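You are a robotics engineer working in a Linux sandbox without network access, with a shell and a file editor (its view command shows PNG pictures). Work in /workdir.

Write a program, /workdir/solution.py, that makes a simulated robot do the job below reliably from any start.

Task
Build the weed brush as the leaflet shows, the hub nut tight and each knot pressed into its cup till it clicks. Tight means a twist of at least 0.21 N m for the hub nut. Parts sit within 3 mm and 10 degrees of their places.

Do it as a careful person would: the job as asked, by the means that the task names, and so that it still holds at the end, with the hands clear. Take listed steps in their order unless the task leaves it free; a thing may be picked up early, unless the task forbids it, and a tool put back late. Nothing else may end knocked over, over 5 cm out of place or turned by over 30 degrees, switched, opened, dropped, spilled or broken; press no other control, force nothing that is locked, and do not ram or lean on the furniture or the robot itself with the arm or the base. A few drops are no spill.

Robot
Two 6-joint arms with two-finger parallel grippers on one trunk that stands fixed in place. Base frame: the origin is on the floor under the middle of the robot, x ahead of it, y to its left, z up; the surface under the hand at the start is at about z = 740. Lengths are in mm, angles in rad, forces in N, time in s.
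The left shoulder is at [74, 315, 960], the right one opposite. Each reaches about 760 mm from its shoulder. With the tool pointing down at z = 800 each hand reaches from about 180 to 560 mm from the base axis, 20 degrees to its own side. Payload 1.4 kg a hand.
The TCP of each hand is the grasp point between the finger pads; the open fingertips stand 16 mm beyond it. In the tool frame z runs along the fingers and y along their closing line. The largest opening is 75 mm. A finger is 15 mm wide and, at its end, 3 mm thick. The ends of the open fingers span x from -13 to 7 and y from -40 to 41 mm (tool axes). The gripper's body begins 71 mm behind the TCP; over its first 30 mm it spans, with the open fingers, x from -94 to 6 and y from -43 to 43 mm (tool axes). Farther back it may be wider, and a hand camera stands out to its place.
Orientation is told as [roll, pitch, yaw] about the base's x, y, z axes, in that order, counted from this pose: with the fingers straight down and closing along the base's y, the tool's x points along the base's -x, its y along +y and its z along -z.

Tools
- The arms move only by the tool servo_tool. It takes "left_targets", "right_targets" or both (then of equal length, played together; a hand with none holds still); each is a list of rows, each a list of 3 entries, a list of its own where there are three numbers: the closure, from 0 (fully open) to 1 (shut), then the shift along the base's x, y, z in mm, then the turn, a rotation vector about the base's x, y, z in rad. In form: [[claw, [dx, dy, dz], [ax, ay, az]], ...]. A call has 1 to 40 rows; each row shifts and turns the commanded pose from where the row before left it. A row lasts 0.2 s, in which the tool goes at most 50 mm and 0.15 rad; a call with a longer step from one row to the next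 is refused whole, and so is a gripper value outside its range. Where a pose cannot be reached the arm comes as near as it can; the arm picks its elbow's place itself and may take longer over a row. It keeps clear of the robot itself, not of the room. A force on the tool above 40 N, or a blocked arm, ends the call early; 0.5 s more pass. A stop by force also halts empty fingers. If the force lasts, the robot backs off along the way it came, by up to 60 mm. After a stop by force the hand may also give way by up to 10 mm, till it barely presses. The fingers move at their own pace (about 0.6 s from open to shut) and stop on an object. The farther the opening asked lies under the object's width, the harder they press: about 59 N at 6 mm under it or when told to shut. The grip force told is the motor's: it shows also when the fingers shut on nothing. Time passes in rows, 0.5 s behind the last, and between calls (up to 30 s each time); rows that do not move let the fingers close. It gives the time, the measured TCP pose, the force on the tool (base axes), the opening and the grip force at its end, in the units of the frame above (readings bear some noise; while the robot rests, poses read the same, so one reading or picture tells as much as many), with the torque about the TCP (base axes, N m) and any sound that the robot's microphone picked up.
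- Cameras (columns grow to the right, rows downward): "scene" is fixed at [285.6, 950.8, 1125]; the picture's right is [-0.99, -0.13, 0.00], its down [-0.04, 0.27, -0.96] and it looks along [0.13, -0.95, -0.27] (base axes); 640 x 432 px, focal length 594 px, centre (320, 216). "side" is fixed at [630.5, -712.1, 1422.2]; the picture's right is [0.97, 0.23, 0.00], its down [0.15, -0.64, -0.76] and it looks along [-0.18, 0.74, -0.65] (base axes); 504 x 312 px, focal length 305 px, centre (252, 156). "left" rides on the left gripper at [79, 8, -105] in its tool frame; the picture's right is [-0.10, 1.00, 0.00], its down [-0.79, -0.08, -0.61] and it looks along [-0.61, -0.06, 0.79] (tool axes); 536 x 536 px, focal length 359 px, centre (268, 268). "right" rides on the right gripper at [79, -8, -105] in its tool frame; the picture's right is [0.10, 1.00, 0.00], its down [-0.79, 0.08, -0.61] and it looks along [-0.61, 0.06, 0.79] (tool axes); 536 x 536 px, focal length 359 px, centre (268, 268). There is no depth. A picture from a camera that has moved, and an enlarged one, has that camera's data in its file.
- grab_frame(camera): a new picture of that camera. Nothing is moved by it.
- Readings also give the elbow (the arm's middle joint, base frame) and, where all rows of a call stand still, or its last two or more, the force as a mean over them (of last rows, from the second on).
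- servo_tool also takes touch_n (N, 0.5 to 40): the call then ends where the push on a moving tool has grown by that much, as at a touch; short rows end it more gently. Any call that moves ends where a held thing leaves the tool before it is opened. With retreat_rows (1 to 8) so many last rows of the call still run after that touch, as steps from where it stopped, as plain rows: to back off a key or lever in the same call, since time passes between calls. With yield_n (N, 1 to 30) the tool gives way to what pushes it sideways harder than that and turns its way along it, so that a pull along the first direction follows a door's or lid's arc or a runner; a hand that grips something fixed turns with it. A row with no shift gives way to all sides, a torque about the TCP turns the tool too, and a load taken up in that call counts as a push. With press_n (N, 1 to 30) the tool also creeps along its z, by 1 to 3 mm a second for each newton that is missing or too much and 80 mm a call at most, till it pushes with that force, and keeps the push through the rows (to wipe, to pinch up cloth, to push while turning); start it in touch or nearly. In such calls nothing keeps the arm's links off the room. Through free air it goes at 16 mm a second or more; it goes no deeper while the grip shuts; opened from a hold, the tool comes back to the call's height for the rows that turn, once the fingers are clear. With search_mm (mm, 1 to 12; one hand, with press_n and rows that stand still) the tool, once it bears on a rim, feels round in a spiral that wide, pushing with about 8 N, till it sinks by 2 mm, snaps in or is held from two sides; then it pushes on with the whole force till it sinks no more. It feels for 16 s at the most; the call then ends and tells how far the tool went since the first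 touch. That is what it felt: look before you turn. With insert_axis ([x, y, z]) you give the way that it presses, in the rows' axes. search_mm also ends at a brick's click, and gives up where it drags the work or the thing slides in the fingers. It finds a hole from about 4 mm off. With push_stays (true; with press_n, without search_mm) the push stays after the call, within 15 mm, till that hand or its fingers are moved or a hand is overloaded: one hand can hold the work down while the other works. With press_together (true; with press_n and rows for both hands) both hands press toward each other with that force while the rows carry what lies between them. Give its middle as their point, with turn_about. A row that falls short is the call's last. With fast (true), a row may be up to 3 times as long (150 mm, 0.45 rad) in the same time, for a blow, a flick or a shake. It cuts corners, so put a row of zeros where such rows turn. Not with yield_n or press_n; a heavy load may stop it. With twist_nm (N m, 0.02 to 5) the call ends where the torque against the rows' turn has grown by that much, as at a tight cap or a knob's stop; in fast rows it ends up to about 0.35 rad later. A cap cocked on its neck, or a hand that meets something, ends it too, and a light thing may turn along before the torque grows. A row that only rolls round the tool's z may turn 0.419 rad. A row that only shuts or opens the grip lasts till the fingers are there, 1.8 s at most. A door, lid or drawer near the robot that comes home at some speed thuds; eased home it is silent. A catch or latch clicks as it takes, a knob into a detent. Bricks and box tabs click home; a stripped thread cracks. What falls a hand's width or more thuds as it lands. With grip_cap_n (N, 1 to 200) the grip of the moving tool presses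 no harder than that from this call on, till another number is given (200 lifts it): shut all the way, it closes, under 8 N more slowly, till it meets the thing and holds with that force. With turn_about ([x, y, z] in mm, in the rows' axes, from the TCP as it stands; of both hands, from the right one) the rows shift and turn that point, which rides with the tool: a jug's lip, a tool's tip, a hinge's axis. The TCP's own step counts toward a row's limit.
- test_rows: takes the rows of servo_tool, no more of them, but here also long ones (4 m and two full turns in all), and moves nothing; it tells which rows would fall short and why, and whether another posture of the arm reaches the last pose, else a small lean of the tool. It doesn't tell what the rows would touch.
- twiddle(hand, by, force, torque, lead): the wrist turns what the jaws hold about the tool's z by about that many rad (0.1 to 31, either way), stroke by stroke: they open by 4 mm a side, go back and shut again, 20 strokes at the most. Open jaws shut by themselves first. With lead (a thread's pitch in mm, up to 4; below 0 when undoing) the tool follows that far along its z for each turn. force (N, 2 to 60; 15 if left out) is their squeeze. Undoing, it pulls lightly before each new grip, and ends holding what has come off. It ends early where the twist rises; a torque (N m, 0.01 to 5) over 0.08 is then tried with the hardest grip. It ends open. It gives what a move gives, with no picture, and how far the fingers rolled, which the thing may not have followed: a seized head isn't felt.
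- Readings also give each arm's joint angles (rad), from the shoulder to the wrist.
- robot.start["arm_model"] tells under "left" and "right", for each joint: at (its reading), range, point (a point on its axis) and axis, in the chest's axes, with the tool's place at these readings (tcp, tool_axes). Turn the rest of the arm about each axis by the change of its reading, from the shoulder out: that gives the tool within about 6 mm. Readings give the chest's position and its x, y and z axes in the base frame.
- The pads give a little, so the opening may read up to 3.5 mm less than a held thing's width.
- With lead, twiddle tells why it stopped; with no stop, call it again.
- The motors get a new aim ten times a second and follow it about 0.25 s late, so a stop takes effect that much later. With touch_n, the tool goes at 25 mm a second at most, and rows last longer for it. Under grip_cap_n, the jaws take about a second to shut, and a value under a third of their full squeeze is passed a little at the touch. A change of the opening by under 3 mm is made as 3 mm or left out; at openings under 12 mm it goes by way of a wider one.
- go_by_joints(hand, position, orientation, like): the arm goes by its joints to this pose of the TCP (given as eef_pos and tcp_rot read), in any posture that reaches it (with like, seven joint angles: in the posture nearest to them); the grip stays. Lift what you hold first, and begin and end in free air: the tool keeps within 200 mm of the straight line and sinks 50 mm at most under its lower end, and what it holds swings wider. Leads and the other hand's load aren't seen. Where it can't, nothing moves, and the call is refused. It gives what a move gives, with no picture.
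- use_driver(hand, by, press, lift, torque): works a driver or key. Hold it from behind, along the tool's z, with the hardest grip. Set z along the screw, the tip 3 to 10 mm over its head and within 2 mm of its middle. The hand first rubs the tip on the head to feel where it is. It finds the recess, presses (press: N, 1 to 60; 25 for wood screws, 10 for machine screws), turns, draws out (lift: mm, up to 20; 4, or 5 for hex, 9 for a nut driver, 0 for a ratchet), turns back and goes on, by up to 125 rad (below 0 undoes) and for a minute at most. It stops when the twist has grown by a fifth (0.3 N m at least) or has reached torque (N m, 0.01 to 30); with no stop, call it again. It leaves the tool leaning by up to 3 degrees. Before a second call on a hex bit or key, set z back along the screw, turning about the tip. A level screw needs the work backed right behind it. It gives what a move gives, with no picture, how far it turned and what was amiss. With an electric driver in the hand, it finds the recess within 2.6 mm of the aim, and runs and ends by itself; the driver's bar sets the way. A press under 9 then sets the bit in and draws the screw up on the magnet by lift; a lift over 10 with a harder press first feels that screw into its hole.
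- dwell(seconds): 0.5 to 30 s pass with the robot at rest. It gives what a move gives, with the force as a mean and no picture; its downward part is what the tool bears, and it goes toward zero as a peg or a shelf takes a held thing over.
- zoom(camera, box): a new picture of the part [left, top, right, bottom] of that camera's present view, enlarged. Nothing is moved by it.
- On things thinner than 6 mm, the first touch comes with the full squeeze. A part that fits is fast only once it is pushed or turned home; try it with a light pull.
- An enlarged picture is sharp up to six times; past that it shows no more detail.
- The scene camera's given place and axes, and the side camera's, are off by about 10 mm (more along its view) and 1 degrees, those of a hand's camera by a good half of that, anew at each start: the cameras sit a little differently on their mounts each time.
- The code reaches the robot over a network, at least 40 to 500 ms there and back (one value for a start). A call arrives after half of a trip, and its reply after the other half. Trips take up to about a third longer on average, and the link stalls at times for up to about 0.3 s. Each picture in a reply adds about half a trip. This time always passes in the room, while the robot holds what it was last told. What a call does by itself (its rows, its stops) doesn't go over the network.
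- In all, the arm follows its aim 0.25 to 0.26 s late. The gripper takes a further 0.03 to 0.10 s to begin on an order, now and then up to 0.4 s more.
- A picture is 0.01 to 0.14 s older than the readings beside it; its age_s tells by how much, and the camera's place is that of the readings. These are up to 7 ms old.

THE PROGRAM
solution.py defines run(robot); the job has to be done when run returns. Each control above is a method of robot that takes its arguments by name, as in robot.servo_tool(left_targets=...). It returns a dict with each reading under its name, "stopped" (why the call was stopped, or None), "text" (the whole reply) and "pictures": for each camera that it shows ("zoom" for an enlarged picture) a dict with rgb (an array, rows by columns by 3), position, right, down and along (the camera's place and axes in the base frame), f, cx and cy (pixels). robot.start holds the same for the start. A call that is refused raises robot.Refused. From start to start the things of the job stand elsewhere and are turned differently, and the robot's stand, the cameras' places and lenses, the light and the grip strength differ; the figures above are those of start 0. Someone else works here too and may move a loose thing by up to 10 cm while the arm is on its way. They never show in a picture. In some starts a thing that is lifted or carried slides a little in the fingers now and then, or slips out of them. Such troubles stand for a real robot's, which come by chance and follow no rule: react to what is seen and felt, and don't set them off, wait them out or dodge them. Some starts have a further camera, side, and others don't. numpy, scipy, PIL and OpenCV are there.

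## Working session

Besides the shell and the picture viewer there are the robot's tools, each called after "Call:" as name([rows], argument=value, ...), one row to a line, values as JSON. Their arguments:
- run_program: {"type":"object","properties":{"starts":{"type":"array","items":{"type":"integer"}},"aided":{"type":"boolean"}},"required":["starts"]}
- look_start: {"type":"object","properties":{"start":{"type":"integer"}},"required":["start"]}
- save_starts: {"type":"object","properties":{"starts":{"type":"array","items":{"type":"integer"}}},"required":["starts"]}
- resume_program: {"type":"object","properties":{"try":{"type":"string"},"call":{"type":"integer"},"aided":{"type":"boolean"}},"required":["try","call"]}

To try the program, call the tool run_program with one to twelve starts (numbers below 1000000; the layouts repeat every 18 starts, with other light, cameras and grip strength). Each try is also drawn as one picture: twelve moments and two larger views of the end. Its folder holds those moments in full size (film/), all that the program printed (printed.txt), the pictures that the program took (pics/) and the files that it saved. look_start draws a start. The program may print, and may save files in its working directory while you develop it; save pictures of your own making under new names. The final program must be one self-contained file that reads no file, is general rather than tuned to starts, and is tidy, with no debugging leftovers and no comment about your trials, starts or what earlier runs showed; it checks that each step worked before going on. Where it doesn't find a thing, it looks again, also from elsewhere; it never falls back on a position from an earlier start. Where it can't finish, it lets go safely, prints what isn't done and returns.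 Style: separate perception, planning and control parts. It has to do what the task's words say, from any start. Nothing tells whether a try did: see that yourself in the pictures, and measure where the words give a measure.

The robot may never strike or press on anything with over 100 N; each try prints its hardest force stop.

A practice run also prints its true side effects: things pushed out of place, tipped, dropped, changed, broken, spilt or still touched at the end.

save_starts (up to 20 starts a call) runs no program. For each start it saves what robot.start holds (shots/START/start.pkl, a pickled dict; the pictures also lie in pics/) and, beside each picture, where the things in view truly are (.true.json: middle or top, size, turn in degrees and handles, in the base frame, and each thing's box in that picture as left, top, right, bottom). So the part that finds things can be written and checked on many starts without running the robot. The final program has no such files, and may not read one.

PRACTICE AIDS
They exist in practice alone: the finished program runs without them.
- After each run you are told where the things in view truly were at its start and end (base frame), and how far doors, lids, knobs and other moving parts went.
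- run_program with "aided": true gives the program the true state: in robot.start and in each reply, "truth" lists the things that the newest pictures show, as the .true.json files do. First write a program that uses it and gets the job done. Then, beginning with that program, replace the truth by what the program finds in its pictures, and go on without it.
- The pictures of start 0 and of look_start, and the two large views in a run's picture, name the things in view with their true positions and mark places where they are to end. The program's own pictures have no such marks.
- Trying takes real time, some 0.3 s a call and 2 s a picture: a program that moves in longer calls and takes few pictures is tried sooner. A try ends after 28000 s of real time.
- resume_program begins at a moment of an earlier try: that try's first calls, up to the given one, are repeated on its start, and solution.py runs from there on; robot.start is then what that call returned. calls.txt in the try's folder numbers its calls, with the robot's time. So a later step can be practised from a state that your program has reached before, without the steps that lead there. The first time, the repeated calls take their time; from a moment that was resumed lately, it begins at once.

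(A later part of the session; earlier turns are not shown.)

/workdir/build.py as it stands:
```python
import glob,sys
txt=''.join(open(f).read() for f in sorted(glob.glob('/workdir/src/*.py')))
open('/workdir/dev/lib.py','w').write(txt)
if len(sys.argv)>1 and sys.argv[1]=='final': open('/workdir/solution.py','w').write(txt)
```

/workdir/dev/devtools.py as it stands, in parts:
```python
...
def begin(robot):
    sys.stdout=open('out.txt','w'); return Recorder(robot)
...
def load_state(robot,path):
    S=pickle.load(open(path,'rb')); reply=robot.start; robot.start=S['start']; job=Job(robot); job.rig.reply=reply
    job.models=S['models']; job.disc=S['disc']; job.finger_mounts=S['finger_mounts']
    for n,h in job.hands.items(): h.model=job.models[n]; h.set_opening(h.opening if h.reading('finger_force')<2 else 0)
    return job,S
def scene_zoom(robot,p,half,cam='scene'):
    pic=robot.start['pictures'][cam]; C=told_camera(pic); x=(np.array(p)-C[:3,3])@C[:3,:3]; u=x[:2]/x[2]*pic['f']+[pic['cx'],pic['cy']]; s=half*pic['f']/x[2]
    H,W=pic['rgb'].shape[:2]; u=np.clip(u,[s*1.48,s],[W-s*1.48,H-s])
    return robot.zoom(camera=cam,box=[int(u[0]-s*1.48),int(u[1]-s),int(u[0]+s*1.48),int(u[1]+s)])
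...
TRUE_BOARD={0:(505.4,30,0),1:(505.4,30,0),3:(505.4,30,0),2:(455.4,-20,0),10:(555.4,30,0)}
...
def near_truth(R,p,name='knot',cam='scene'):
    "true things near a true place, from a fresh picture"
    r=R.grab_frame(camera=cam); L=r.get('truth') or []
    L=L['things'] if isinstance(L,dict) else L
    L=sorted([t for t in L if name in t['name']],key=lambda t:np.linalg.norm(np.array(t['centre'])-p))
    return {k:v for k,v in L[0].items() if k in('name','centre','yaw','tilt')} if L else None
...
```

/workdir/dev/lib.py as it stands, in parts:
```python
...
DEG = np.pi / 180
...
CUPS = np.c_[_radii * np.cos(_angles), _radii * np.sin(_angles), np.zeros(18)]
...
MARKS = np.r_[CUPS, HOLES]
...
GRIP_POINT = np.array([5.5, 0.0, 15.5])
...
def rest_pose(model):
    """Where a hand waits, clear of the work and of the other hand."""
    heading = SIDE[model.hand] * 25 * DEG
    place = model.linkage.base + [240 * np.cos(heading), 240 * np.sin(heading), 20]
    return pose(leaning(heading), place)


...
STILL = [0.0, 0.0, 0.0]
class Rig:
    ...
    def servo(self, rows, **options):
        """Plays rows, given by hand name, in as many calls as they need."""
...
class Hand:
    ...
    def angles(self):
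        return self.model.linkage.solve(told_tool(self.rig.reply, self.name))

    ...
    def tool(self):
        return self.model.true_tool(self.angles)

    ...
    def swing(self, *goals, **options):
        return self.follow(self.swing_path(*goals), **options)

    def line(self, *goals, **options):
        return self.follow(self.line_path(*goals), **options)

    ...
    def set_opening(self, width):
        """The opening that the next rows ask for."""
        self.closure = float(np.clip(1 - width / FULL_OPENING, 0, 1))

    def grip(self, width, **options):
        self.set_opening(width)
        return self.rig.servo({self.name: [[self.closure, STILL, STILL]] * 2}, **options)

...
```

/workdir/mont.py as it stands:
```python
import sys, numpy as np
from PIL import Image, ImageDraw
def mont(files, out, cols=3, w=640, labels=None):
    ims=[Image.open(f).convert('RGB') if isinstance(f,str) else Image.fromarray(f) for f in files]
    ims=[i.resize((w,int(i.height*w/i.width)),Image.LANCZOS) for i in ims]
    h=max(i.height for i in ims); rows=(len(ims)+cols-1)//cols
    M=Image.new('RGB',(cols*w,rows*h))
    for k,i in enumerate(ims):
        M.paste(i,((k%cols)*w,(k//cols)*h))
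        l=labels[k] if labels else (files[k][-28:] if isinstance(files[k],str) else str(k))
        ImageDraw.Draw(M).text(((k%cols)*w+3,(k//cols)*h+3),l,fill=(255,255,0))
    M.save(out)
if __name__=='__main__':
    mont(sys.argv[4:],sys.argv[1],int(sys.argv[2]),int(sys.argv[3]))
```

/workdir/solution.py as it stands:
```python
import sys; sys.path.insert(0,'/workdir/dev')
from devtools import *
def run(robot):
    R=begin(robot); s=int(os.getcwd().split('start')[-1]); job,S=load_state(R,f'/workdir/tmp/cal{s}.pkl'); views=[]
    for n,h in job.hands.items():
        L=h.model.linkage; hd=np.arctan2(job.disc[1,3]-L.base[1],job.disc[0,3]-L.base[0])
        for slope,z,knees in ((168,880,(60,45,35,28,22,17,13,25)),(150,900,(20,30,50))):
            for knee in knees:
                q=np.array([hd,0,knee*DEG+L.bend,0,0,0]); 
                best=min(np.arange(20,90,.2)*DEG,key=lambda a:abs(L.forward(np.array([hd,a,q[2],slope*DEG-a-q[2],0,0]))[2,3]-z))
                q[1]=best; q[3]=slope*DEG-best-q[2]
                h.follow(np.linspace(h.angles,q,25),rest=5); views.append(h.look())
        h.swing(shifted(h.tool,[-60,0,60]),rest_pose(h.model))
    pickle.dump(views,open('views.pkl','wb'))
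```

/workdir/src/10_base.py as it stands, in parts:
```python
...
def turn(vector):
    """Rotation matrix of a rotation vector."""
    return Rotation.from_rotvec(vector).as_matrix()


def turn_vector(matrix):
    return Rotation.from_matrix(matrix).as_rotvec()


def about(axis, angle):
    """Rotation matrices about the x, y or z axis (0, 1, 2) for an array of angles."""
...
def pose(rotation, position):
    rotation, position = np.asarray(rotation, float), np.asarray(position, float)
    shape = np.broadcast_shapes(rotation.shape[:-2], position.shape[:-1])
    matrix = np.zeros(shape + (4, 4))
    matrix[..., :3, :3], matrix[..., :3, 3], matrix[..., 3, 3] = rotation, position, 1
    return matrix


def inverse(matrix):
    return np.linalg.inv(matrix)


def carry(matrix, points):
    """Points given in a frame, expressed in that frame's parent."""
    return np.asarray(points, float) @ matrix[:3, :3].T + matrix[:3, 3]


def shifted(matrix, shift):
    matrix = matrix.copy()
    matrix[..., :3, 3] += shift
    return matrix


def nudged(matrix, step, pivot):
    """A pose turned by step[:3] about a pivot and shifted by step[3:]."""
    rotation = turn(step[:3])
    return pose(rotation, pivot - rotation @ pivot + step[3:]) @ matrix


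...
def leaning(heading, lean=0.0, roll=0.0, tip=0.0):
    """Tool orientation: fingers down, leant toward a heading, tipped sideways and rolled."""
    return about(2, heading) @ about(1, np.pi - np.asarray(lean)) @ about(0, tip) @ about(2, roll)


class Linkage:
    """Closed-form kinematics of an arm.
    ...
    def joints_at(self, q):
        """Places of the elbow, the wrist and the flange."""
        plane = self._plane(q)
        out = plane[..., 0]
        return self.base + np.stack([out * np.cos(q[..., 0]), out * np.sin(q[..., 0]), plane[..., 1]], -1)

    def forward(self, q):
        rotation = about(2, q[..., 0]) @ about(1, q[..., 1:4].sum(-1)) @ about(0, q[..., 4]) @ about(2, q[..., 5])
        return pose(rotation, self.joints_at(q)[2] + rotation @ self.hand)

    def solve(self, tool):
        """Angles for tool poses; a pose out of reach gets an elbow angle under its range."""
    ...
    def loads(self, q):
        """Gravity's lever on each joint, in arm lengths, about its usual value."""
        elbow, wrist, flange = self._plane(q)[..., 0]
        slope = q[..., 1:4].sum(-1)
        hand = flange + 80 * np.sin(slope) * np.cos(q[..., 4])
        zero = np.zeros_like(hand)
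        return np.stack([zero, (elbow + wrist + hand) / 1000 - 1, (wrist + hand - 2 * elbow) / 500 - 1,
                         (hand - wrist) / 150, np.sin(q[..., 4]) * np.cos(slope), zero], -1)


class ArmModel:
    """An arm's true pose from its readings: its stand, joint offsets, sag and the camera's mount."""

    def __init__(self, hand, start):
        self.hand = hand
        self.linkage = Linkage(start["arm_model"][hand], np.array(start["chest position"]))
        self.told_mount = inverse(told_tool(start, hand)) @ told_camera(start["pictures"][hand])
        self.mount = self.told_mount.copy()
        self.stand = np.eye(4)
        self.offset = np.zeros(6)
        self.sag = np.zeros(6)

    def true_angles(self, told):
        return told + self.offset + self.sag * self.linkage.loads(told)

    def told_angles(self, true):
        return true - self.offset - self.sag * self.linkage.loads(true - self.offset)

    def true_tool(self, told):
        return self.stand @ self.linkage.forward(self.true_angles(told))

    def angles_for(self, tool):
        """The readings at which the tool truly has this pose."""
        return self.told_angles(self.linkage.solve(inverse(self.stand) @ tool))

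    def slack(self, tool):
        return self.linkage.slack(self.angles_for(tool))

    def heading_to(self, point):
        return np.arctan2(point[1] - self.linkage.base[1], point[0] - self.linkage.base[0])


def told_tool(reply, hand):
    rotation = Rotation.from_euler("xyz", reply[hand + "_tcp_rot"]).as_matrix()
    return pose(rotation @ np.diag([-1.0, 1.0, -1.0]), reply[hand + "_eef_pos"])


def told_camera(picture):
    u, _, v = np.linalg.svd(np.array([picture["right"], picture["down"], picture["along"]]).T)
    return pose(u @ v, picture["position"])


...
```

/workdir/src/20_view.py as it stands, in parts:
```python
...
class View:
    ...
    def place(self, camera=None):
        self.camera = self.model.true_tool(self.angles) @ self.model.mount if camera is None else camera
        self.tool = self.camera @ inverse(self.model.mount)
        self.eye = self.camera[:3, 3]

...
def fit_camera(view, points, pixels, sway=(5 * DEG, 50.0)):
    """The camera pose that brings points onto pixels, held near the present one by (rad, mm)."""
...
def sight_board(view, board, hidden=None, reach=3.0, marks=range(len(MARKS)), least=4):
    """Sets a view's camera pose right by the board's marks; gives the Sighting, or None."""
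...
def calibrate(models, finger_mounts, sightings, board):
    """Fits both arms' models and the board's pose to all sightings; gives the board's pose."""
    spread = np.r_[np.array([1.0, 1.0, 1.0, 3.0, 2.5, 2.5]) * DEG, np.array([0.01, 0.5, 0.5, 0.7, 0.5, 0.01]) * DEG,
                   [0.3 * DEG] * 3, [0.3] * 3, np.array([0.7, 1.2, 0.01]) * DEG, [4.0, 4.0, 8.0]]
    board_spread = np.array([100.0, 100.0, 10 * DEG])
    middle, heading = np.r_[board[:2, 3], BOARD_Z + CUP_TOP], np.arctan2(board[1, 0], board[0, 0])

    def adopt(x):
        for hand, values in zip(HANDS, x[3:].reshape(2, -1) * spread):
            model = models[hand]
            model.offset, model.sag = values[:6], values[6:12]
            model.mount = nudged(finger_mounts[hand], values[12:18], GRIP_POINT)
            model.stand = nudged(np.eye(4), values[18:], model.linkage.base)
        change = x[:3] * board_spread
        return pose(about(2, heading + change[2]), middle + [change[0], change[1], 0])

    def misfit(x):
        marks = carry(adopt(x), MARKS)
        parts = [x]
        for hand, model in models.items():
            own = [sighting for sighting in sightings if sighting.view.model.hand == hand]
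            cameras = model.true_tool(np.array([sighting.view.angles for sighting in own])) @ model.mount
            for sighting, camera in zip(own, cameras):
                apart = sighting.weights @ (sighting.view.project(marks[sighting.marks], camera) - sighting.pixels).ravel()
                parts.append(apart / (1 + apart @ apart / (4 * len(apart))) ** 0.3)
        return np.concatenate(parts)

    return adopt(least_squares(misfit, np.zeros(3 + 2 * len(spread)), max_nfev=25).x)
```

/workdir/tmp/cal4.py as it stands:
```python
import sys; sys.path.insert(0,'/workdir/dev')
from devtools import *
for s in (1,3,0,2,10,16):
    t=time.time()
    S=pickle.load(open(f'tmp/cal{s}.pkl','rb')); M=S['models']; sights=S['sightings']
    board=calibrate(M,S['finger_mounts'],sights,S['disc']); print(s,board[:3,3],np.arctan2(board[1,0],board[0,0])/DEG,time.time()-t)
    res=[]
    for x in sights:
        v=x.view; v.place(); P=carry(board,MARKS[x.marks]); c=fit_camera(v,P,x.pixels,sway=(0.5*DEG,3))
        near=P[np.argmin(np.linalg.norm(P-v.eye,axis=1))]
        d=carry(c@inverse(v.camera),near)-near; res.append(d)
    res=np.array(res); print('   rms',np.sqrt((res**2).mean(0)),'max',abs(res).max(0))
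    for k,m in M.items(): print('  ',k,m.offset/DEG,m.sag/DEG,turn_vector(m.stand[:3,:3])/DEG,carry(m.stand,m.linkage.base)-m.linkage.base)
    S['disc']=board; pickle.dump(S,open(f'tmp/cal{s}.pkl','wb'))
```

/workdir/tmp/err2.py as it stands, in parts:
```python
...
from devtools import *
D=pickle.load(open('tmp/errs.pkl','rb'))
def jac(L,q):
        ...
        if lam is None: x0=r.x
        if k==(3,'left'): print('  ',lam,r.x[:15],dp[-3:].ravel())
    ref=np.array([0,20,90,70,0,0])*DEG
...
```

```bash
cd /workdir; cat > tmp/err3.py <<'E'
import sys; sys.path.insert(0,'/workdir/dev')
from devtools import *
D=pickle.load(open('tmp/errs.pkl','rb'))
for s,run in ((1,'009'),(3,'010')):
    S=pickle.load(open(f'tmp/cal{s}.pkl','rb')); x,y,a=TRUE_BOARD[s]; B=pose(np.eye(3),[x,y,771]); M=B@inverse(S['disc'])
    for v in pickle.load(open(f'runs/{run}_start{s}/views.pkl','rb')):
        h=v.model.hand; c0=v.camera.copy(); si=None
        for back in (0,7,14,22,30):
            v.place(shifted(c0,-back*np.array([np.cos(v.angles[0]),np.sin(v.angles[0]),0]))); si=sight_board(v,S['disc'],reach=6)
            if si and len(si.marks)>7: break
        if not si: print('none'); continue
        v.place(M@v.camera); P=carry(B,MARKS[si.marks]); c=fit_camera(v,P,si.pixels,sway=(3*DEG,30)); T=c@inverse(S['finger_mounts'][h]); told=v.model.linkage.forward(v.angles); q=v.angles
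        D[(s,h)].append((v.angles,told,T,len(si.marks),v.model.linkage))
        R=about(2,-q[0]); print(s,h,np.round(q/DEG).astype(int),len(si.marks),'dp',R@(T[:3,3]-told[:3,3]),'dR',R@turn_vector(T[:3,:3]@told[:3,:3].T)/DEG)
pickle.dump({k:v for k,v in D.items() if k[0] in(1,3)},open('tmp/errs2.pkl','wb'))
E
./py tmp/err3.py; sed -i "s/errs.pkl/errs2.pkl/; s/if k==(3,'left'): print('  ',lam,r.x\[:15\],dp\[-3:\].ravel())/if lam in (None,0.0,0.01): print('  ',lam,r.x[:15],np.linalg.norm(dp[-11:],axis=1))/" tmp/err2.py; ./py tmp/err2.py
```

```text
1 left [-32  38  74  55   0   0] 16 dp [-7.35  9.79 -3.68] dR [-1.97  3.74  3.99]
1 left [-32  48  58  61   0   0] 18 dp [-7.59 10.57 -3.63] dR [-1.95  3.76  4.02]
1 left [-32  53  49  66   0   0] 17 dp [-7.99 10.48 -3.91] dR [-1.97  3.77  3.99]
1 left [-32  57  42  69   0   0] 16 dp [-8.56 10.45 -4.04] dR [-1.91  3.75  4.02]
1 left [-32  61  35  72   0   0] 16 dp [-9.   10.53 -4.26] dR [-1.97  3.78  3.98]
1 left [-32  63  31  74   0   0] 16 dp [-9.93 10.82 -4.48] dR [-1.95  3.72  4.01]
1 left [-32  65  27  76   0   0] 16 dp [-11.05  10.17  -4.79] dR [-1.94  3.8   3.93]
1 left [-32  59  39  71   0   0] 16 dp [-8.51  9.81 -4.07] dR [-1.93  3.76  3.88]
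1 left [-32  60  34  56   0   0] 8 dp [-7.82 10.84 -9.41] dR [-2.79  4.08  2.95]
1 left [-32  56  43  51   0   0] 10 dp [-7.59  9.56 -9.43] dR [-2.77  4.12  2.88]
1 left [-32  44  65  41   0   0] 13 dp [-6.84  9.   -9.32] dR [-2.88  3.99  2.82]
1 right [37 39 74 55  0  0] 17 dp [-4.75 -8.26 -6.1 ] dR [-0.09  3.05  0.48]
1 right [37 48 59 61  0  0] 17 dp [-4.55 -8.65 -6.51] dR [-0.17  3.15  0.49]
1 right [37 53 49 66  0  0] 16 dp [-4.6  -8.91 -6.83] dR [-0.14  3.22  0.49]
1 right [37 57 42 69  0  0] 15 dp [-4.77 -8.67 -6.8 ] dR [-0.17  3.23  0.51]
1 right [37 60 36 72  0  0] 15 dp [-5.3  -8.66 -7.02] dR [-0.16  3.23  0.55]
1 right [37 64 30 75  0  0] 15 dp [-6.64 -7.63 -7.55] dR [-0.21  3.2   0.62]
1 right [37 64 28 75  0  0] 15 dp [-7.06 -7.84 -7.82] dR [-0.18  3.17  0.61]
1 right [37 60 37 72  0  0] 15 dp [-5.36 -8.93 -7.36] dR [-0.12  3.28  0.51]
1 right [37 60 36 54  0  0] 10 dp [ -5.03  -7.45 -11.68] dR [-0.44  3.43  0.9 ]
1 right [37 56 43 51  0  0] 11 dp [ -4.88  -8.25 -11.66] dR [-0.49  3.42  0.78]
1 right [37 44 64 42  0  0] 15 dp [ -4.11  -6.77 -11.11] dR [-0.46  3.36  0.95]
3 left [-32  39  74  55   0  -1] 19 dp [ 2.11 -7.03  1.43] dR [ 1.15 -3.82  0.69]
3 left [-31  48  59  61   0   0] 17 dp [ 1.79 -8.48  1.32] dR [ 1.15 -3.8   0.54]
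3 left [-31  53  50  65   0   0] 18 dp [ 1.7  -8.14  0.99] dR [ 1.17 -3.74  0.56]
3 left [-31  57  41  69   0   0] 18 dp [ 1.03 -7.04  0.78] dR [ 1.25 -3.73  0.68]
3 left [-31  61  34  72   0   0] 17 dp [ 0.48 -7.65  0.36] dR [ 1.19 -3.71  0.62]
3 left [-31  63  32  74   0   0] 17 dp [-0.38 -6.97 -0.14] dR [ 1.2  -3.65  0.73]
3 left [-31  66  25  77   0   0] 17 dp [-2.71 -6.98 -1.05] dR [ 1.2  -3.63  0.71]
3 left [-31  57  42  69   0   0] 18 dp [ 0.9  -7.84  0.54] dR [ 1.19 -3.7   0.64]
none
none
3 left [-31  44  64  42   0   0] 11 dp [ 1.3  -7.1   5.71] dR [ 0.88 -3.56  0.94]
3 right [35 38 75 54  0  0] 16 dp [ 1.    2.14 -0.53] dR [-1.75 -0.9  -2.38]
3 right [36 48 58 61  0  0] 17 dp [ 1.01  1.28 -0.68] dR [-1.71 -0.76 -2.37]
3 right [35 53 49 66  0  0] 17 dp [ 0.82  2.69 -0.69] dR [-1.66 -0.77 -2.19]
3 right [36 57 43 69  0  0] 17 dp [ 0.92  2.08 -0.85] dR [-1.68 -0.74 -2.23]
3 right [35 60 36 72  0  0] 17 dp [ 0.97  3.05 -0.92] dR [-1.8  -0.79 -2.25]
3 right [35 63 31 74  0  0] 16 dp [ 0.88  3.02 -0.96] dR [-1.81 -0.84 -2.26]
3 right [35 65 26 76  0  0] 16 dp [ 0.72  3.64 -1.16] dR [-1.79 -0.82 -2.24]
3 right [35 60 38 71  0  0] 17 dp [ 1.06  2.93 -1.17] dR [-1.78 -0.71 -2.17]
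3 right [35 61 34 56  0  0] 8 dp [ 0.47  4.47 -0.08] dR [-1.11 -0.46 -2.48]
3 right [35 56 42 51  0  0] 10 dp [ 0.24  4.02 -0.35] dR [-1.15 -0.5  -2.54]
3 right [35 44 64 42  0  0] 14 dp [ 0.24  3.1  -0.08] dR [-1.06 -0.71 -2.6 ]
   None [  0.75  -0.01  -1.51   5.25   1.92  -3.68  -0.     0.39  -0.2    1.02  -0.64  -0.    14.35   5.36 -10.17] [1.38 1.4  1.05 0.97 1.03 1.62 2.22 0.35 1.33 1.29 1.22]
   0.0 [ 0.76 -0.39 -0.79  4.84  1.79 -3.66 -0.    0.43  0.06  1.03 -0.5   0.   15.57  4.26 -9.43] [1.38 1.38 1.06 0.93 0.81 1.03 0.55 0.23 1.78 1.36 1.29]
   0.01 [ 0.75 -0.43 -0.69  4.77  1.79 -3.66  0.    0.43  0.08  1.03 -0.49 -0.   15.77  4.19 -9.24] [1.38 1.37 1.04 0.89 0.78 1.02 0.48 0.15 1.89 1.4  1.3 ]
(1, 'left') [157.68 154.32 155.26 159.51 196.66] off [ 0.75 -0.01 -1.51  5.25  1.92 -3.68] sag [ 0.39 -0.2   1.02 -0.64] c [ 14.35   5.36 -10.17] Jd [-14.74  -4.43  10.21]
   None [-0.35  0.47 -0.64  3.28 -0.39 -1.06  0.    0.66  0.43  0.88 -0.45 -0.    9.46  0.98 -4.36] [1.55 1.25 1.33 1.05 1.14 1.78 2.21 1.46 0.98 0.46 1.19]
   0.0 [-0.37  0.01  0.36  2.64 -0.31 -1.12  0.    0.69  0.68  0.91 -0.31 -0.   10.58  2.39 -3.03] [1.54 1.35 1.41 1.06 1.03 0.23 0.14 1.42 1.06 0.18 1.24]
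   0.01 [-0.37 -0.03  0.47  2.55 -0.3  -1.12  0.    0.69  0.7   0.89 -0.29  0.   10.73  2.49 -2.75] [1.54 1.34 1.39 1.02 0.97 0.21 0.1  1.35 1.14 0.19 1.25]
(1, 'right') [191.96 176.08 176.27 178.19 207.24] off [-0.35  0.47 -0.64  3.28 -0.39 -1.06] sag [ 0.66  0.43  0.88 -0.45] c [ 9.46  0.98 -4.36] Jd [-10.86  -1.58   2.73]
   None [ -0.07   0.7   -1.21  -3.06  -0.82  -0.37   0.     0.11   0.4    0.33  -1.12  -0.   -17.73   0.46   0.48] [6.61 2.48 0.47 1.37 1.13 0.72 0.33 0.93 3.05 0.55 1.33]
   0.0 [ -0.13  -0.09   0.77  -4.4   -0.97  -0.44  -0.     0.35   0.32   0.55  -0.53   0.   -14.35  -1.19   4.19] [1.21 1.68 0.33 1.45 1.1  0.72 0.5  0.3  2.64 1.07 0.71]
   0.01 [ -0.1    0.19   0.09  -4.02  -0.95  -0.44  -0.     0.21   0.47   0.45  -0.73   0.   -15.87  -0.51   3.05] [2.64 1.8  0.32 1.34 0.96 0.35 0.62 0.3  0.63 0.67 0.87]
(3, 'left') [174.   110.09 106.69 200.97 459.47] off [-0.07  0.7  -1.21 -3.06 -0.82 -0.37] sag [ 0.11  0.4   0.33 -1.12] c [-17.73   0.46   0.48] Jd [18.3   1.65 -1.18]
   None [ 0.21  0.28 -0.37 -0.77  2.06  1.93 -0.    0.22  0.25  1.   -0.47  0.   -5.27  2.91  0.17] [0.68 1.39 0.4  0.66 0.33 0.29 0.91 0.28 1.87 1.24 0.44]
   0.0 [ 0.23  0.25 -0.3  -0.8   2.07  1.95  0.    0.22  0.24  1.01 -0.44  0.   -5.03  2.93  0.34] [0.68 1.39 0.42 0.67 0.33 0.28 0.89 0.29 1.88 1.23 0.44]
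   0.01 [ 0.22  0.29 -0.38 -0.75  2.06  1.94 -0.    0.21  0.23  1.01 -0.47 -0.   -5.19  2.89  0.22] [0.68 1.39 0.4  0.67 0.33 0.29 0.92 0.28 1.87 1.25 0.46]
(3, 'right') [102.   102.9  102.62 102.66 103.83] off [ 0.21  0.28 -0.37 -0.77  2.06  1.93] sag [ 0.22  0.25  1.   -0.47] c [-5.27  2.91  0.17] Jd [ 4.92 -3.3  -0.63]
```

```bash
cd /workdir; python3 - <<'E'
b=open('src/10_base.py').read()
i=b.index('class ArmModel'); j=b.index('    def heading_to')
b=b[:i]+'''class ArmModel:
    """An arm's true pose from its readings: joint offsets, sag, a shift of the zero and the camera's mount."""

    def __init__(self, hand, start):
        self.hand = hand
        self.linkage = Linkage(start["arm_model"][hand], np.array(start["chest position"]))
        self.told_mount = inverse(told_tool(start, hand)) @ told_camera(start["pictures"][hand])
        self.mount = self.told_mount.copy()
        self.offset, self.sag, self.shift = np.zeros(6), np.zeros(6), np.zeros(3)

    def true_tool(self, told):
        linkage = self.linkage
        drift = 100 * (linkage.solve(shifted(linkage.forward(told), self.shift / 100)) - told)
        return linkage.forward(told + drift + self.offset + self.sag * linkage.loads(told))

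    def rough_angles(self, tool):
        true = self.linkage.solve(shifted(tool, -self.shift)) - self.offset
        return true - self.sag * self.linkage.loads(true)

    def angles_for(self, tool):
        """The readings at which the tool truly has this pose."""
        aim = tool
        for _ in range(3):
            miss = (tool - self.true_tool(self.rough_angles(aim)))[..., :3, 3]
            aim = shifted(aim, np.clip(miss, -3, 3))
        return self.rough_angles(aim)

    def slack(self, tool):
        return self.linkage.slack(self.rough_angles(tool))

'''+b[j:]
open('src/10_base.py','w').write(b)
v=open('src/20_view.py').read()
v=v.replace('''np.array([0.01, 0.5, 0.5, 0.7, 0.5, 0.01]) * DEG,
                   [0.3 * DEG] * 3, [0.3] * 3, np.array([0.7, 1.2, 0.01]) * DEG, [4.0, 4.0, 8.0]]''','''np.array([0.01, 0.5, 0.5, 1.0, 0.7, 0.01]) * DEG,
                   [0.3 * DEG] * 3, [0.3] * 3, [2.0] * 3]
    home = np.array([0, 20, 90, 70, 0, 0]) * DEG''')
v=v.replace('''            model.stand = nudged(np.eye(4), values[18:], model.linkage.base)
''','''            model.shift = values[18:] + (model.linkage.forward(home) - model.linkage.forward(home + model.offset))[:3, 3]
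''')
open('src/20_view.py','w').write(v)
E
python3 build.py; sed -i "s/,turn_vector(m.stand\[:3,:3\])\/DEG,carry(m.stand,m.linkage.base)-m.linkage.base/,m.shift/" tmp/cal4.py; ./py tmp/cal4.py
```

```text
1 [502.89  30.57 771.  ] 0.058079021229939784 0.8129851818084717
   rms [0.89 1.44 1.18] max [2.03 4.11 3.01]
   left [ 1.17 -0.4  -0.57  4.56  2.11 -3.42] [-0.    0.3   0.25  1.48 -0.75  0.  ] [12.64  1.92 -8.22]
   right [-0.65  0.4   0.12  2.44 -0.71 -1.1 ] [-0.    0.27  1.04  1.48 -0.38  0.  ] [ 7.61  3.83 -0.91]
3 [507.47  30.38 771.  ] -0.11301794413565446 0.5218229293823242
   rms [0.63 0.98 0.53] max [1.57 2.43 1.34]
   left [ 0.05 -0.1   0.41 -4.19 -0.75 -0.28] [-0.    0.17  0.41  0.85 -0.76  0.  ] [-12.6   -1.27   2.58]
   right [-0.26  0.15 -0.26 -0.78  1.78  1.68] [-0.    0.22  0.33  1.28 -0.38  0.  ] [-3.84  6.23  0.02]
0 [505.95  30.77 771.  ] 0.083353205718407 0.6461362838745117
   rms [0.85 1.1  0.96] max [1.78 2.54 3.3 ]
   left [ 0.9   0.17 -0.13  1.03  1.42  1.02] [ 0.    0.14  0.11  1.36 -0.44  0.  ] [ 2.99 -1.57 -1.45]
   right [ 0.04  0.07 -0.94  1.39  1.29 -1.9 ] [ 0.    0.27  0.2   1.02 -0.61 -0.  ] [ 1.29  4.74 -5.78]
2 [457.11 -19.54 771.  ] -0.013852256527862716 0.7645854949951172
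   rms [0.62 0.84 0.49] max [1.23 2.02 1.15]
   left [-0.04  0.11  0.26 -2.22 -1.47 -1.08] [ 0.    0.18  0.33  0.97 -0.24 -0.  ] [-6.99 -2.58  2.06]
   right [-0.15  0.11 -0.09 -1.61  1.21 -0.7 ] [ 0.    0.06  0.34  1.03 -0.47 -0.  ] [-6.01  4.51  0.3 ]
10 [556.39  30.04 771.  ] -0.28016188285771165 0.7536392211914062
   rms [0.66 0.99 0.53] max [1.58 2.18 1.15]
   left [ 0.12  0.19 -0.31 -2.12  0.33  1.01] [-0.    0.09  0.17  0.9  -0.64 -0.  ] [-8.35  0.35  0.41]
   right [-0.44  0.01  0.08  0.83  0.65 -3.59] [-0.    0.34  0.22  0.69 -0.47 -0.  ] [ 2.81  7.57 -1.16]
16 [549.73 -46.94 771.  ] 44.557324160896606 0.6155664920806885
   rms [0.53 0.83 0.47] max [1.19 2.27 1.3 ]
   left [ 0.27  0.22 -0.31 -4.77 -0.06  2.12] [-0.    0.31 -0.07  0.75 -0.55 -0.  ] [-19.05  -2.53   3.58]
   right [-0.52 -0.09  0.03  2.08  1.01 -0.47] [ 0.    0.32 -0.06  0.7  -0.4  -0.  ] [ 8.06  5.67 -2.11]
```

```bash
cd /workdir; cat > tmp/err4.py <<'E'
import sys; sys.path.insert(0,'/workdir/dev')
from devtools import *
D=pickle.load(open('tmp/errs.pkl','rb')); D.update(pickle.load(open('tmp/errs2.pkl','rb')))
def run(extra,show=False):
    tot=0; R=[]; X=[]
    for k,rows in D.items():
        rows=[r for r in rows if r[0][2]>33*DEG]
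        q=np.array([r[0] for r in rows]); T=np.array([r[2] for r in rows]); L=rows[0][4]; n=np.array([r[3] for r in rows]); w=np.where(n>=10,1,.4)[:,None]
        ne=extra[0]
        def res(x,raw=False):
            drift=100*(L.solve(shifted(L.forward(q),x[12:15]/100))-q)
            qq=q+x[:6]*DEG+x[6:12]*DEG*L.loads(q)+drift
            P=extra[1](L,q,qq,x[21:])@nudged(np.eye(4),np.r_[x[15:18]*DEG,x[18:21]],GRIP_POINT)
            dp=T[:,:3,3]-P[:,:3,3]; dr=turn_vector(T[:,:3,:3]@P[:,:3,:3].transpose(0,2,1))/DEG
            if raw: return dp,dr
            return np.r_[(dp*w/.5).ravel(),(dr*w/.15).ravel(),x[:6]/3,x[6:12]/[.01,.5,.5,1,.7,.01],x[15:21]/.3,x[21:]/1.5]
        r=least_squares(res,np.zeros(21+ne),loss='soft_l1',f_scale=2); dp,dr=res(r.x,True); tot+=r.cost; X.append(r.x)
        A=about(2,-q[:,0]); R.append(np.c_[np.einsum('nij,nj->ni',A,dp),np.einsum('nij,nj->ni',A,dr)][n>=10])
    R=np.concatenate(R); X=np.array(X); print('%.0f'%tot,np.sqrt((R**2).mean(0)),'mount',X[0::2,15:21].mean(0),X[1::2,15:21].mean(0)); 
    if ne: print('      mean L',X[0::2,21:].mean(0),'R',X[1::2,21:].mean(0),'sd',X[:,21:].std(0))
m=np.array([0,35,75,60,0,0])*DEG
V={'none':(0,lambda L,q,qq,e:L.forward(qq)),
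'tilt':(2,lambda L,q,qq,e:nudged(np.eye(4),np.r_[e*DEG,0,0,0,0],L.base)@L.forward(qq)),
'gain':(6,lambda L,q,qq,e:L.forward(qq+e*DEG*(q-m))),
'plane roll':(2,lambda L,q,qq,e:pose(about(2,q[:,0])@about(0,e[0]*DEG)@about(2,-q[:,0]),np.zeros(3)) @shifted(L.forward(qq),-L.base)+pose(np.zeros((3,3)),L.base)-pose(np.zeros((3,3)),np.zeros(3))),
'rollsag':(2,lambda L,q,qq,e:L.forward(qq+DEG*np.c_[0*q[:,:4],e[0]*np.sin(q[:,5]),e[1]*np.sin(q[:,5])*np.sin(q[:,1:4].sum(1))])),
'rollsag2':(4,lambda L,q,qq,e:L.forward(qq+DEG*np.c_[0*q[:,:3],e[2]*np.cos(q[:,5])+e[3]*np.sin(q[:,5]),e[0]*np.sin(q[:,5])+e[1]*np.cos(q[:,5]),0*q[:,0]])),
'links':(3,lambda L,q,qq,e:shifted(L.forward(qq),((np.diff(np.r_[[L.joints_at(qq)[0]*0+L.base],L.joints_at(qq)],axis=0)/np.array([264,252,74])[:,None,None])*e[:,None,None]*2).sum(0))),
'cartesian':(9,lambda L,q,qq,e:shifted(L.forward(qq),(L.forward(qq)[:,:3,3]-[450,0,900])@e.reshape(3,3)/100)),
}
for k,v in V.items(): print(k,end=' '); run(v)
E
./py tmp/err4.py
```

```text
none 923 [0.55 1.03 0.85 0.28 0.14 0.16] mount [-0.17 -0.27  0.17 -0.55 -0.22  0.21] [ 0.18 -0.33 -0.04 -0.78  0.03  0.11]
tilt 472 [0.38 0.83 0.42 0.14 0.1  0.11] mount [-0.12 -0.26  0.05 -0.48 -0.07  0.46] [ 0.15 -0.32  0.08 -0.69 -0.1   0.35]
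      mean L [ 0.01 -1.4 ] R [ 0.18 -1.46] sd [0.22 0.49]
gain 906 [0.56 1.01 0.85 0.28 0.14 0.16] mount [-0.17 -0.3   0.18 -0.56 -0.22  0.2 ] [ 0.19 -0.35 -0.04 -0.77  0.03  0.1 ]
      mean L [ 0.18  0.08 -0.1  -0.09  0.6  -0.03] R [ 0.03  0.06  0.05  0.03  0.49 -0.03] sd [0.12 0.14 0.13 0.15 0.19 0.02]
plane roll 786 [0.45 0.8  0.89 0.29 0.15 0.12] mount [-0.15 -0.27  0.13 -0.52 -0.16  0.27] [ 0.17 -0.33 -0.   -0.77 -0.01  0.16]
      mean L [0.79 0.  ] R [-0.63  0.  ] sd [0.76 0.  ]
rollsag 909 [0.56 1.02 0.85 0.28 0.15 0.16] mount [-0.17 -0.18  0.17 -0.25 -0.22  0.21] [ 0.19 -0.24 -0.04 -0.45  0.04  0.11]
      mean L [ 0.17 -0.1 ] R [ 0.17 -0.1 ] sd [0.06 0.04]
rollsag2 849 [0.54 1.01 0.79 0.28 0.13 0.16] mount [-0.18 -0.03  0.13  0.08 -0.16  0.23] [ 0.12 -0.04 -0.12  0.04  0.13  0.12]
      mean L [ 0.28 -0.17 -0.21  0.08] R [ 0.33  0.25 -0.29 -0.  ] sd [0.1  0.24 0.13 0.07]
links 914 [0.53 1.03 0.85 0.28 0.14 0.16] mount [-0.16 -0.28  0.17 -0.54 -0.22  0.18] [ 0.19 -0.34 -0.04 -0.78  0.03  0.11]
      mean L [0.35 0.08 0.43] R [ 0.08  0.35 -0.  ] sd [0.4  0.23 0.3 ]
cartesian 610 [0.35 0.62 0.54 0.22 0.13 0.16] mount [-0.2  -0.28  0.34 -0.57 -0.49  0.25] [ 0.22 -0.32 -0.27 -0.84  0.31  0.18]
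      mean L [ 0.08 -1.8   0.88  1.27  0.06  0.45 -0.95 -1.7   0.14] R [-0.39  2.36  0.53 -1.5   0.1  -0.51 -1.18  1.71  0.21] sd [0.31 2.21 0.44 1.44 0.24 0.55 0.76 1.86 0.19]
```

```bash
cd /workdir; python3 - <<'E'
s=open('tmp/err4.py').read()
i=s.index("V={'none'")
s=s[:i]+'''def rot_tcp(L,q,qq,e):
    P=L.forward(qq); P[:,:3,:3]=turn(np.r_[e[:2]*DEG,0])@P[:,:3,:3]; return P
def both(L,q,qq,e): return nudged(np.eye(4),np.r_[e[2:4]*DEG,0,0,0,0],L.base)@rot_tcp(L,q,qq,e)
def tilt_sag(L,q,qq,e):
    ld=L.loads(q)[:,1:2]; out=[]
    return np.array([nudged(np.eye(4),np.r_[e[:2]*DEG+DEG*e[2:4]*l*[-np.sin(a),np.cos(a)],0,0,0,0],L.base) for l,a in zip(ld,q[:,0])])@L.forward(qq)
def tilt_more(L,q,qq,e):
    return nudged(np.eye(4),np.r_[e[:2]*DEG,0,0,0,0],L.base)@L.forward(qq+DEG*np.c_[0*q[:,:3],e[2]*np.cos(q[:,5])+e[3]*np.sin(q[:,5]),e[4]*np.sin(q[:,5])+e[5]*np.cos(q[:,5]),0*q[:,0]])
V={'tcp':(2,rot_tcp),'both':(4,both),'tilt_sag':(4,tilt_sag),'more':(6,tilt_more)}
for k,v in V.items(): print(k,end=' '); run(v)
'''
open('tmp/err5.py','w').write(s)
E
./py tmp/err5.py
```

```text
tcp 721 [0.42 1.08 0.71 0.22 0.11 0.11] mount [-0.12 -0.25  0.05 -0.6  -0.06  0.24] [ 0.15 -0.3   0.07 -0.88 -0.1   0.19]
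      mean L [ 0.47 -0.69] R [-0.26 -0.83] sd [0.45 0.21]
both 458 [0.37 0.82 0.42 0.14 0.09 0.11] mount [-0.12 -0.29  0.04 -0.43 -0.06  0.42] [ 0.15 -0.33  0.08 -0.67 -0.1   0.34]
      mean L [ 0.16  0.32 -0.08 -1.67] R [-0.06  0.18  0.22 -1.62] sd [0.13 0.25 0.25 0.48]
tilt_sag 470 [0.38 0.83 0.42 0.14 0.1  0.11] mount [-0.12 -0.26  0.05 -0.48 -0.07  0.46] [ 0.14 -0.32  0.08 -0.69 -0.1   0.35]
      mean L [ 0.01 -1.41  0.32  0.22] R [ 0.17 -1.46  0.2   0.24] sd [0.21 0.47 0.22 0.14]
more 413 [0.34 0.8  0.4  0.14 0.09 0.1 ] mount [-0.12 -0.02  0.03  0.16 -0.04  0.48] [ 0.06 -0.02 -0.03  0.15  0.02  0.36]
      mean L [ 0.02 -1.36 -0.23  0.04  0.29 -0.09] R [ 0.16 -1.43 -0.3   0.04  0.36  0.19] sd [0.21 0.47 0.11 0.06 0.1  0.16]
```

```bash
cd /workdir; python3 - <<'E'
b=open('src/10_base.py').read()
b=b.replace('''        hand = flange + 80 * np.sin(slope) * np.cos(q[..., 4])
''','''        mass = about(1, slope) @ about(0, q[..., 4]) @ about(2, q[..., 5]) @ (self.hand * [1, 1, 0.5])
        hand = flange + mass[..., 0]
''').replace('(hand - wrist) / 150, np.sin(q[..., 4]) * np.cos(slope), zero]','(hand - wrist) / 150, -np.cos(slope) * mass[..., 1] / 80, zero]')
b=b.replace('joint offsets, sag, a shift of the zero and',"the trunk's tilt, joint offsets, sag and")
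b=b.replace('''        self.offset, self.sag, self.shift =''','''        self.stand = np.eye(4)
        self.offset, self.sag, self.shift =''')
b=b.replace('return linkage.forward(told + drift','return self.stand @ linkage.forward(told + drift')
b=b.replace('self.linkage.solve(shifted(tool, -self.shift))','self.linkage.solve(shifted(inverse(self.stand) @ tool, -self.shift))')
open('src/10_base.py','w').write(b)
v=open('src/20_view.py').read()
v=v.replace('[0.3 * DEG] * 3, [0.3] * 3, [2.0] * 3]','[0.3 * DEG] * 3, [0.3] * 3, [2.0] * 3, [0.4 * DEG, 1.5 * DEG]]')
v=v.replace('np.array([1.0, 1.0, 1.0, 3.0, 2.5, 2.5])','np.array([1.0, 1.5, 1.0, 3.0, 2.5, 2.5])')
v=v.replace('''            model.shift = values[18:] + (model.linkage.forward(home) - model.linkage.forward(home + model.offset))[:3, 3]
''','''            model.stand = nudged(np.eye(4), np.r_[values[21:], np.zeros(4)], model.linkage.base)
            astray = model.stand @ model.linkage.forward(home + model.offset) - model.linkage.forward(home)
            model.shift = values[18:21] - astray[:3, 3]
''')
open('src/20_view.py','w').write(v)
E
python3 build.py; sed -i "s/,m.shift/,m.shift,turn_vector(m.stand[:3,:3])\/DEG/" tmp/cal4.py; ./py tmp/cal4.py
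```

```text
1 [505.8   29.48 771.  ] 0.03437308993131594 1.0417335033416748
   rms [0.55 0.64 0.35] max [1.27 1.22 1.1 ]
   left [ 0.61  1.67 -0.71  4.73  2.5  -3.87] [ 0.    0.23 -0.16  0.69  0.08 -0.  ] [16.21  6.25 -9.09] [-0.11 -2.15  0.  ]
   right [-0.21  1.64  0.36  2.62 -1.38 -0.74] [ 0.    0.36  0.22  0.68  0.33 -0.  ] [12.44 -1.49 -3.25] [-0.2  -1.96  0.  ]
3 [505.04  30.08 771.  ] 0.14166271896493718 0.6594924926757812
   rms [0.49 0.56 0.32] max [1.14 1.13 0.64]
   left [ 0.03  0.96  0.33 -4.03 -0.45 -0.55] [-0.    0.33  0.05  0.48 -0.1   0.  ] [-15.6   -0.78   2.13] [ 0.01 -1.13  0.  ]
   right [ 0.27  1.27 -0.33 -0.6   1.44  1.91] [-0.    0.29 -0.04  0.81  0.21 -0.  ] [-4.21  1.09 -1.35] [ 0.13 -1.33  0.  ]
0 [506.09  30.49 771.  ] -0.0629192669747797 0.7165369987487793
   rms [0.54 0.66 0.72] max [1.18 2.08 2.3 ]
   left [ 0.42  1.62 -0.12  1.09  1.88  0.71] [-0.    0.29 -0.23  0.76  0.31  0.  ] [ 4.06  2.97 -2.42] [ 0.07 -1.71  0.  ]
   right [ 0.22  1.71 -1.15  1.54  1.07 -1.65] [-0.    0.27  0.05  0.64  0.24  0.  ] [ 0.92  2.51 -6.78] [ 0.43 -1.59  0.  ]
2 [455.67 -19.47 771.  ] 0.007260610294793539 0.7162067890167236
   rms [0.5  0.62 0.28] max [1.01 1.4  0.67]
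   left [-0.2   0.56  0.38 -2.14 -1.16 -1.22] [-0.    0.35 -0.12  0.7   0.3   0.  ] [-7.64 -0.98  1.13] [ 0.05 -0.8   0.  ]
   right [ 0.1   0.98 -0.14 -1.49  0.97 -0.5 ] [ 0.    0.24  0.09  0.75  0.32 -0.  ] [-6.91  2.25 -0.61] [ 0.1  -1.02  0.  ]
10 [555.4   30.27 771.  ] 0.04694564791680649 0.7671661376953125
   rms [0.5  0.77 0.31] max [1.12 1.61 0.52]
   left [ 0.2   1.2  -0.23 -2.1   0.71  0.78] [ 0.    0.35 -0.07  0.43  0.12  0.  ] [-10.29   0.57   0.3 ] [ 0.14 -1.2   0.  ]
   right [ 0.08  0.99  0.12  0.85  0.46 -3.37] [ 0.    0.5  -0.08  0.46  0.15  0.  ] [ 4.06  2.92 -1.65] [ 0.16 -1.07  0.  ]
16 [549.01 -45.96 771.  ] 44.969375322865034 0.6082310676574707
   rms [0.38 0.67 0.35] max [0.94 1.32 1.05]
   left [ 0.49  0.96 -0.1  -4.78  0.31  1.87] [ 0.    0.4  -0.21  0.42  0.12  0.  ] [-20.83  -3.15   3.41] [ 0.06 -1.07  0.  ]
   right [-0.01  0.65 -0.09  2.18  0.93 -0.43] [ 0.    0.39 -0.13  0.56  0.11 -0.  ] [ 8.79  2.08 -2.45] [ 0.06 -0.73  0.  ]
```

```bash
cd /workdir
tail -3 runs/008_start3/calls.txt | cut -c1-200; cat > solution.py <<'E'
import sys; sys.path.insert(0,'/workdir/dev')
from devtools import *
def run(robot):
    R=begin(robot); job,S=load_state(R,'/workdir/tmp/cal3.pkl')
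    h=job.hands['left']; c=carry(job.disc,CUPS[2])
    def rep(): print('  rel',h.tool[:3,3]-c,turn_vector(h.tool[:3,:3]@leaning(h.model.heading_to(c)).T)/DEG,near_truth(R,c,cam='left'))
    for n in (8,12,16,20,25,30):
        r=job.rig.servo({'left':[[1,STILL,STILL]]*10},press_n=n,insert_axis=[0,0,-1]); rep()
        if 'click' in r['text']: break
    scene_zoom(R,c,80)
    R.dwell(seconds=1); rep()
    h.grip(40); rep(); h.line(shifted(h.tool,[-20,10,50])); rep(); scene_zoom(R,c,80)
    # handover clearance
    A,B=job.hands['left'],job.hands['right']
    h.swing(rest_pose(h.model))
    k=np.array([330,0,900.])
    TA=pose(leaning(-50*DEG,80*DEG,0),k); print('slack',A.model.slack(TA)/DEG)
    A.set_opening(14); A.swing(TA,rest=2)
    for psi,lean in ((50,0),(50,25)):
        TB=pose(leaning(psi*DEG,lean*DEG,0),k+[0,0,100]); print('slack',B.model.slack(TB)/DEG); B.set_opening(40); B.swing(TB,rest=2)
        rows=[[B.closure,[0,0,-5],STILL]]*16
        print(R.test_rows(right_targets=rows)['text'])
    scene_zoom(R,k,200)
E
```

```text
143 200.7 s servo_tool
144 200.8 s grab_frame
145 200.9 s zoom
```

Call:
resume_program(try="008_start3", call=145, aided=true)

```text
start 3: the program ran to its end; ended at 235 s after 27 calls; force stops 1, the hardest at 40 N; side effects: none; picture: runs/011_start3/film.png
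truly, at the start (base frame, mm): drive hub middle [433.0, 404.0, 756.0], turned -123.0 degrees; hub nut middle [356.0, -261.0, 759.0], turned 12.0 degrees; white knot middle [410.0, 225.0, 779.0], turned -90.0 degrees; white knot middle [368.0, 267.0, 758.0], turned -163.0 degrees; white knot middle [410.0, 337.0, 779.0], turned -90.0 degrees; white knot middle [586.0, -231.0, 758.0], turned 4.0 degrees; white knot middle [410.0, -221.0, 779.0], turned -90.0 degrees; white knot middle [591.0, -282.0, 758.0], turned -31.0 degrees; brown knot middle [470.0, 197.0, 758.0], turned 77.0 degrees; brown knot middle [470.0, 281.0, 779.0], turned -90.0 degrees; brown knot middle [519.0, 371.0, 758.0], turned 59.0 degrees; brown knot middle [449.0, -117.0, 758.0], turned 93.0 degrees; brown knot middle [572.0, -162.0, 758.0], turned 150.0 degrees; brown knot middle [531.0, -351.0, 758.0], turned -173.0 degrees; black knot middle [579.0, 177.0, 758.0], turned 124.0 degrees; black knot middle [530.0, 281.0, 779.0], turned -90.0 degrees
truly, at the end (base frame, mm): drive hub middle [433.0, 404.0, 756.0], turned -123.0 degrees; hub nut middle [356.0, -261.0, 759.0], turned 12.0 degrees; white knot middle [457.0, 58.0, 790.0], turned -108.0 degrees; white knot middle [368.0, 267.0, 759.0], turned -162.0 degrees; white knot middle [410.0, 337.0, 779.0], turned -90.0 degrees; white knot middle [586.0, -231.0, 759.0], turned 6.0 degrees; white knot middle [410.0, -221.0, 779.0], turned -90.0 degrees; white knot middle [591.0, -282.0, 758.0], turned -31.0 degrees; brown knot middle [470.0, 197.0, 758.0], turned 77.0 degrees; brown knot middle [470.0, 281.0, 779.0], turned -90.0 degrees; brown knot middle [519.0, 371.0, 758.0], turned 59.0 degrees; brown knot middle [449.0, -117.0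, 758.0], turned 93.0 degrees; brown knot middle [572.0, -162.0, 759.0], turned 149.0 degrees; brown knot middle [531.0, -351.0, 759.0], turned -171.0 degrees; black knot middle [579.0, 177.0, 758.0], turned 124.0 degrees; black knot middle [530.0, 281.0, 779.0], turned -90.0 degrees
```

```bash
cd /workdir; d=$(ls -d runs/*_start3 | tail -1); cut -c1-520 $d/out.txt; python3 mont.py tmp/a.png 3 600 $(ls $d/pics/*zoom.png | tail -3)
```

```text
  #1 t=203.6  l[10] p=[457.8, 63.6, 820.2] F=[1.4, 0.4, 7.7] w=22.3/55.2 {'press_n': 8, 'insert_axis': [0, 0, -1]}  
  rel [-3.25  1.45 45.34] [-0.4  -0.85  1.02] {'name': 'white knot', 'centre': [456.0, 58.0, 791.0], 'yaw': -108.0, 'tilt': 1}
  #3 t=206.3  l[10] p=[457.1, 62.9, 819.8] F=[2.6, -1.4, 11.6] w=22.3/54.7 {'press_n': 12, 'insert_axis': [0, 0, -1]}  
  rel [-3.52  0.47 45.08] [-0.49 -0.99  0.96] {'name': 'white knot', 'centre': [456.0, 58.0, 791.0], 'yaw': -108.0, 'tilt': 1}
  #5 t=209.1  l[10] p=[457.8, 63.7, 818.4] F=[1.4, -0.5, 16.0] w=22.3/54.5 {'press_n': 16, 'insert_axis': [0, 0, -1]}  ['heard: snap']
  rel [-2.56  1.15 43.81] [-0.58 -1.14  0.96] {'name': 'white knot', 'centre': [456.0, 58.0, 790.0], 'yaw': -108.0, 'tilt': 1}
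  #7 t=211.8  l[10] p=[458.0, 63.5, 817.6] F=[-1.4, 0.7, 18.4] w=22.3/54.5 {'press_n': 20, 'insert_axis': [0, 0, -1]}  
  rel [-2.13  0.82 43.14] [-0.69 -1.33  0.85] {'name': 'white knot', 'centre': [456.0, 58.0, 790.0], 'yaw': -108.0, 'tilt': 0}
  #9 t=214.5  l[10] p=[458.0, 63.6, 817.2] F=[-2.4, 2.0, 23.5] w=22.0/55.4 {'press_n': 25, 'insert_axis': [0, 0, -1]}  
  rel [-2.1   0.9  42.75] [-0.68 -1.34  0.56] {'name': 'white knot', 'centre': [457.0, 58.0, 790.0], 'yaw': -108.0, 'tilt': 0}
  #11 t=217.2  l[10] p=[458.2, 63.6, 816.5] F=[-1.7, 1.8, 29.3] w=22.3/55.0 {'press_n': 30, 'insert_axis': [0, 0, -1]}  
  rel [-1.92  0.92 42.05] [-0.67 -1.34  0.45] {'name': 'white knot', 'centre': [457.0, 58.0, 790.0], 'yaw': -108.0, 'tilt': 0}
  #14 t=219.1 dwell {'seconds': 1}  
  rel [-1.92  0.92 42.05] [-0.67 -1.34  0.45] {'name': 'white knot', 'centre': [457.0, 58.0, 790.0], 'yaw': -108.0, 'tilt': 0}
  #16 t=220.1  l[2] p=[464.3, 60.4, 781.8] F=[2.5, -1.1, 0.2] w=40.3/0.1  stopped in row 1 (left hand): the force on the tool passed its limit at 40 N (the readings are from after the stop); the commanded pose is now the measured one ['stops so far: 1, the hardest at 40 N', 'stopped in row 1 (left hand): the force on the tool passed its limit at 40 N (the readings are from after the stop); the commanded pose is now the measured one']
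  rel [ 4.49 -2.01  7.86] [-1.51 -1.74  0.37] {'name': 'white knot', 'centre': [457.0, 58.0, 790.0], 'yaw': -108.0, 'tilt': 0}
  #18 t=221.8  l[4] p=[445.1, 72.3, 822.2] F=[1.3, -0.1, 0.2] w=40.3/0.2   ['stops so far: 1, the hardest at 40 N']
  rel [-13.09   8.39  48.81] [-1.65 -2.62  0.31] {'name': 'white knot', 'centre': [457.0, 58.0, 790.0], 'yaw': -108.0, 'tilt': 0}
  #21 t=225.0  l[12] p=[279.0, 395.0, 983.5] F=[0.5, 0.0, 0.4] w=40.3/0.0   ['stops so far: 1, the hardest at 40 N']
slack 1.9545616869992928
  #22 t=229.8  l[21] p=[341.1, -0.6, 888.3] F=[-0.2, -0.5, 0.2] w=14.2/0.2   ['stops so far: 1, the hardest at 40 N']
slack -16.33595245320169
  #23 t=231.6  r[15] p=[383.5, -258.1, 1010.0] F=[0.7, 0.5, 1.0] w=40.0/0.1   ['right hand out of reach, approached as far as the arm can: row 6 (row 6: joint 4 at its end (1 is at the shoulder); short by 40.0 mm and 0.122 rad)', 'stops so far: 1, the hardest at 40 N']
every row is in reach
slack 30.866337094675682
  #25 t=234.5  r[11] p=[331.3, -2.6, 999.2] F=[-0.2, -0.4, -0.6] w=40.0/0.0   ['stops so far: 1, the hardest at 40 N']
every row is in reach
```

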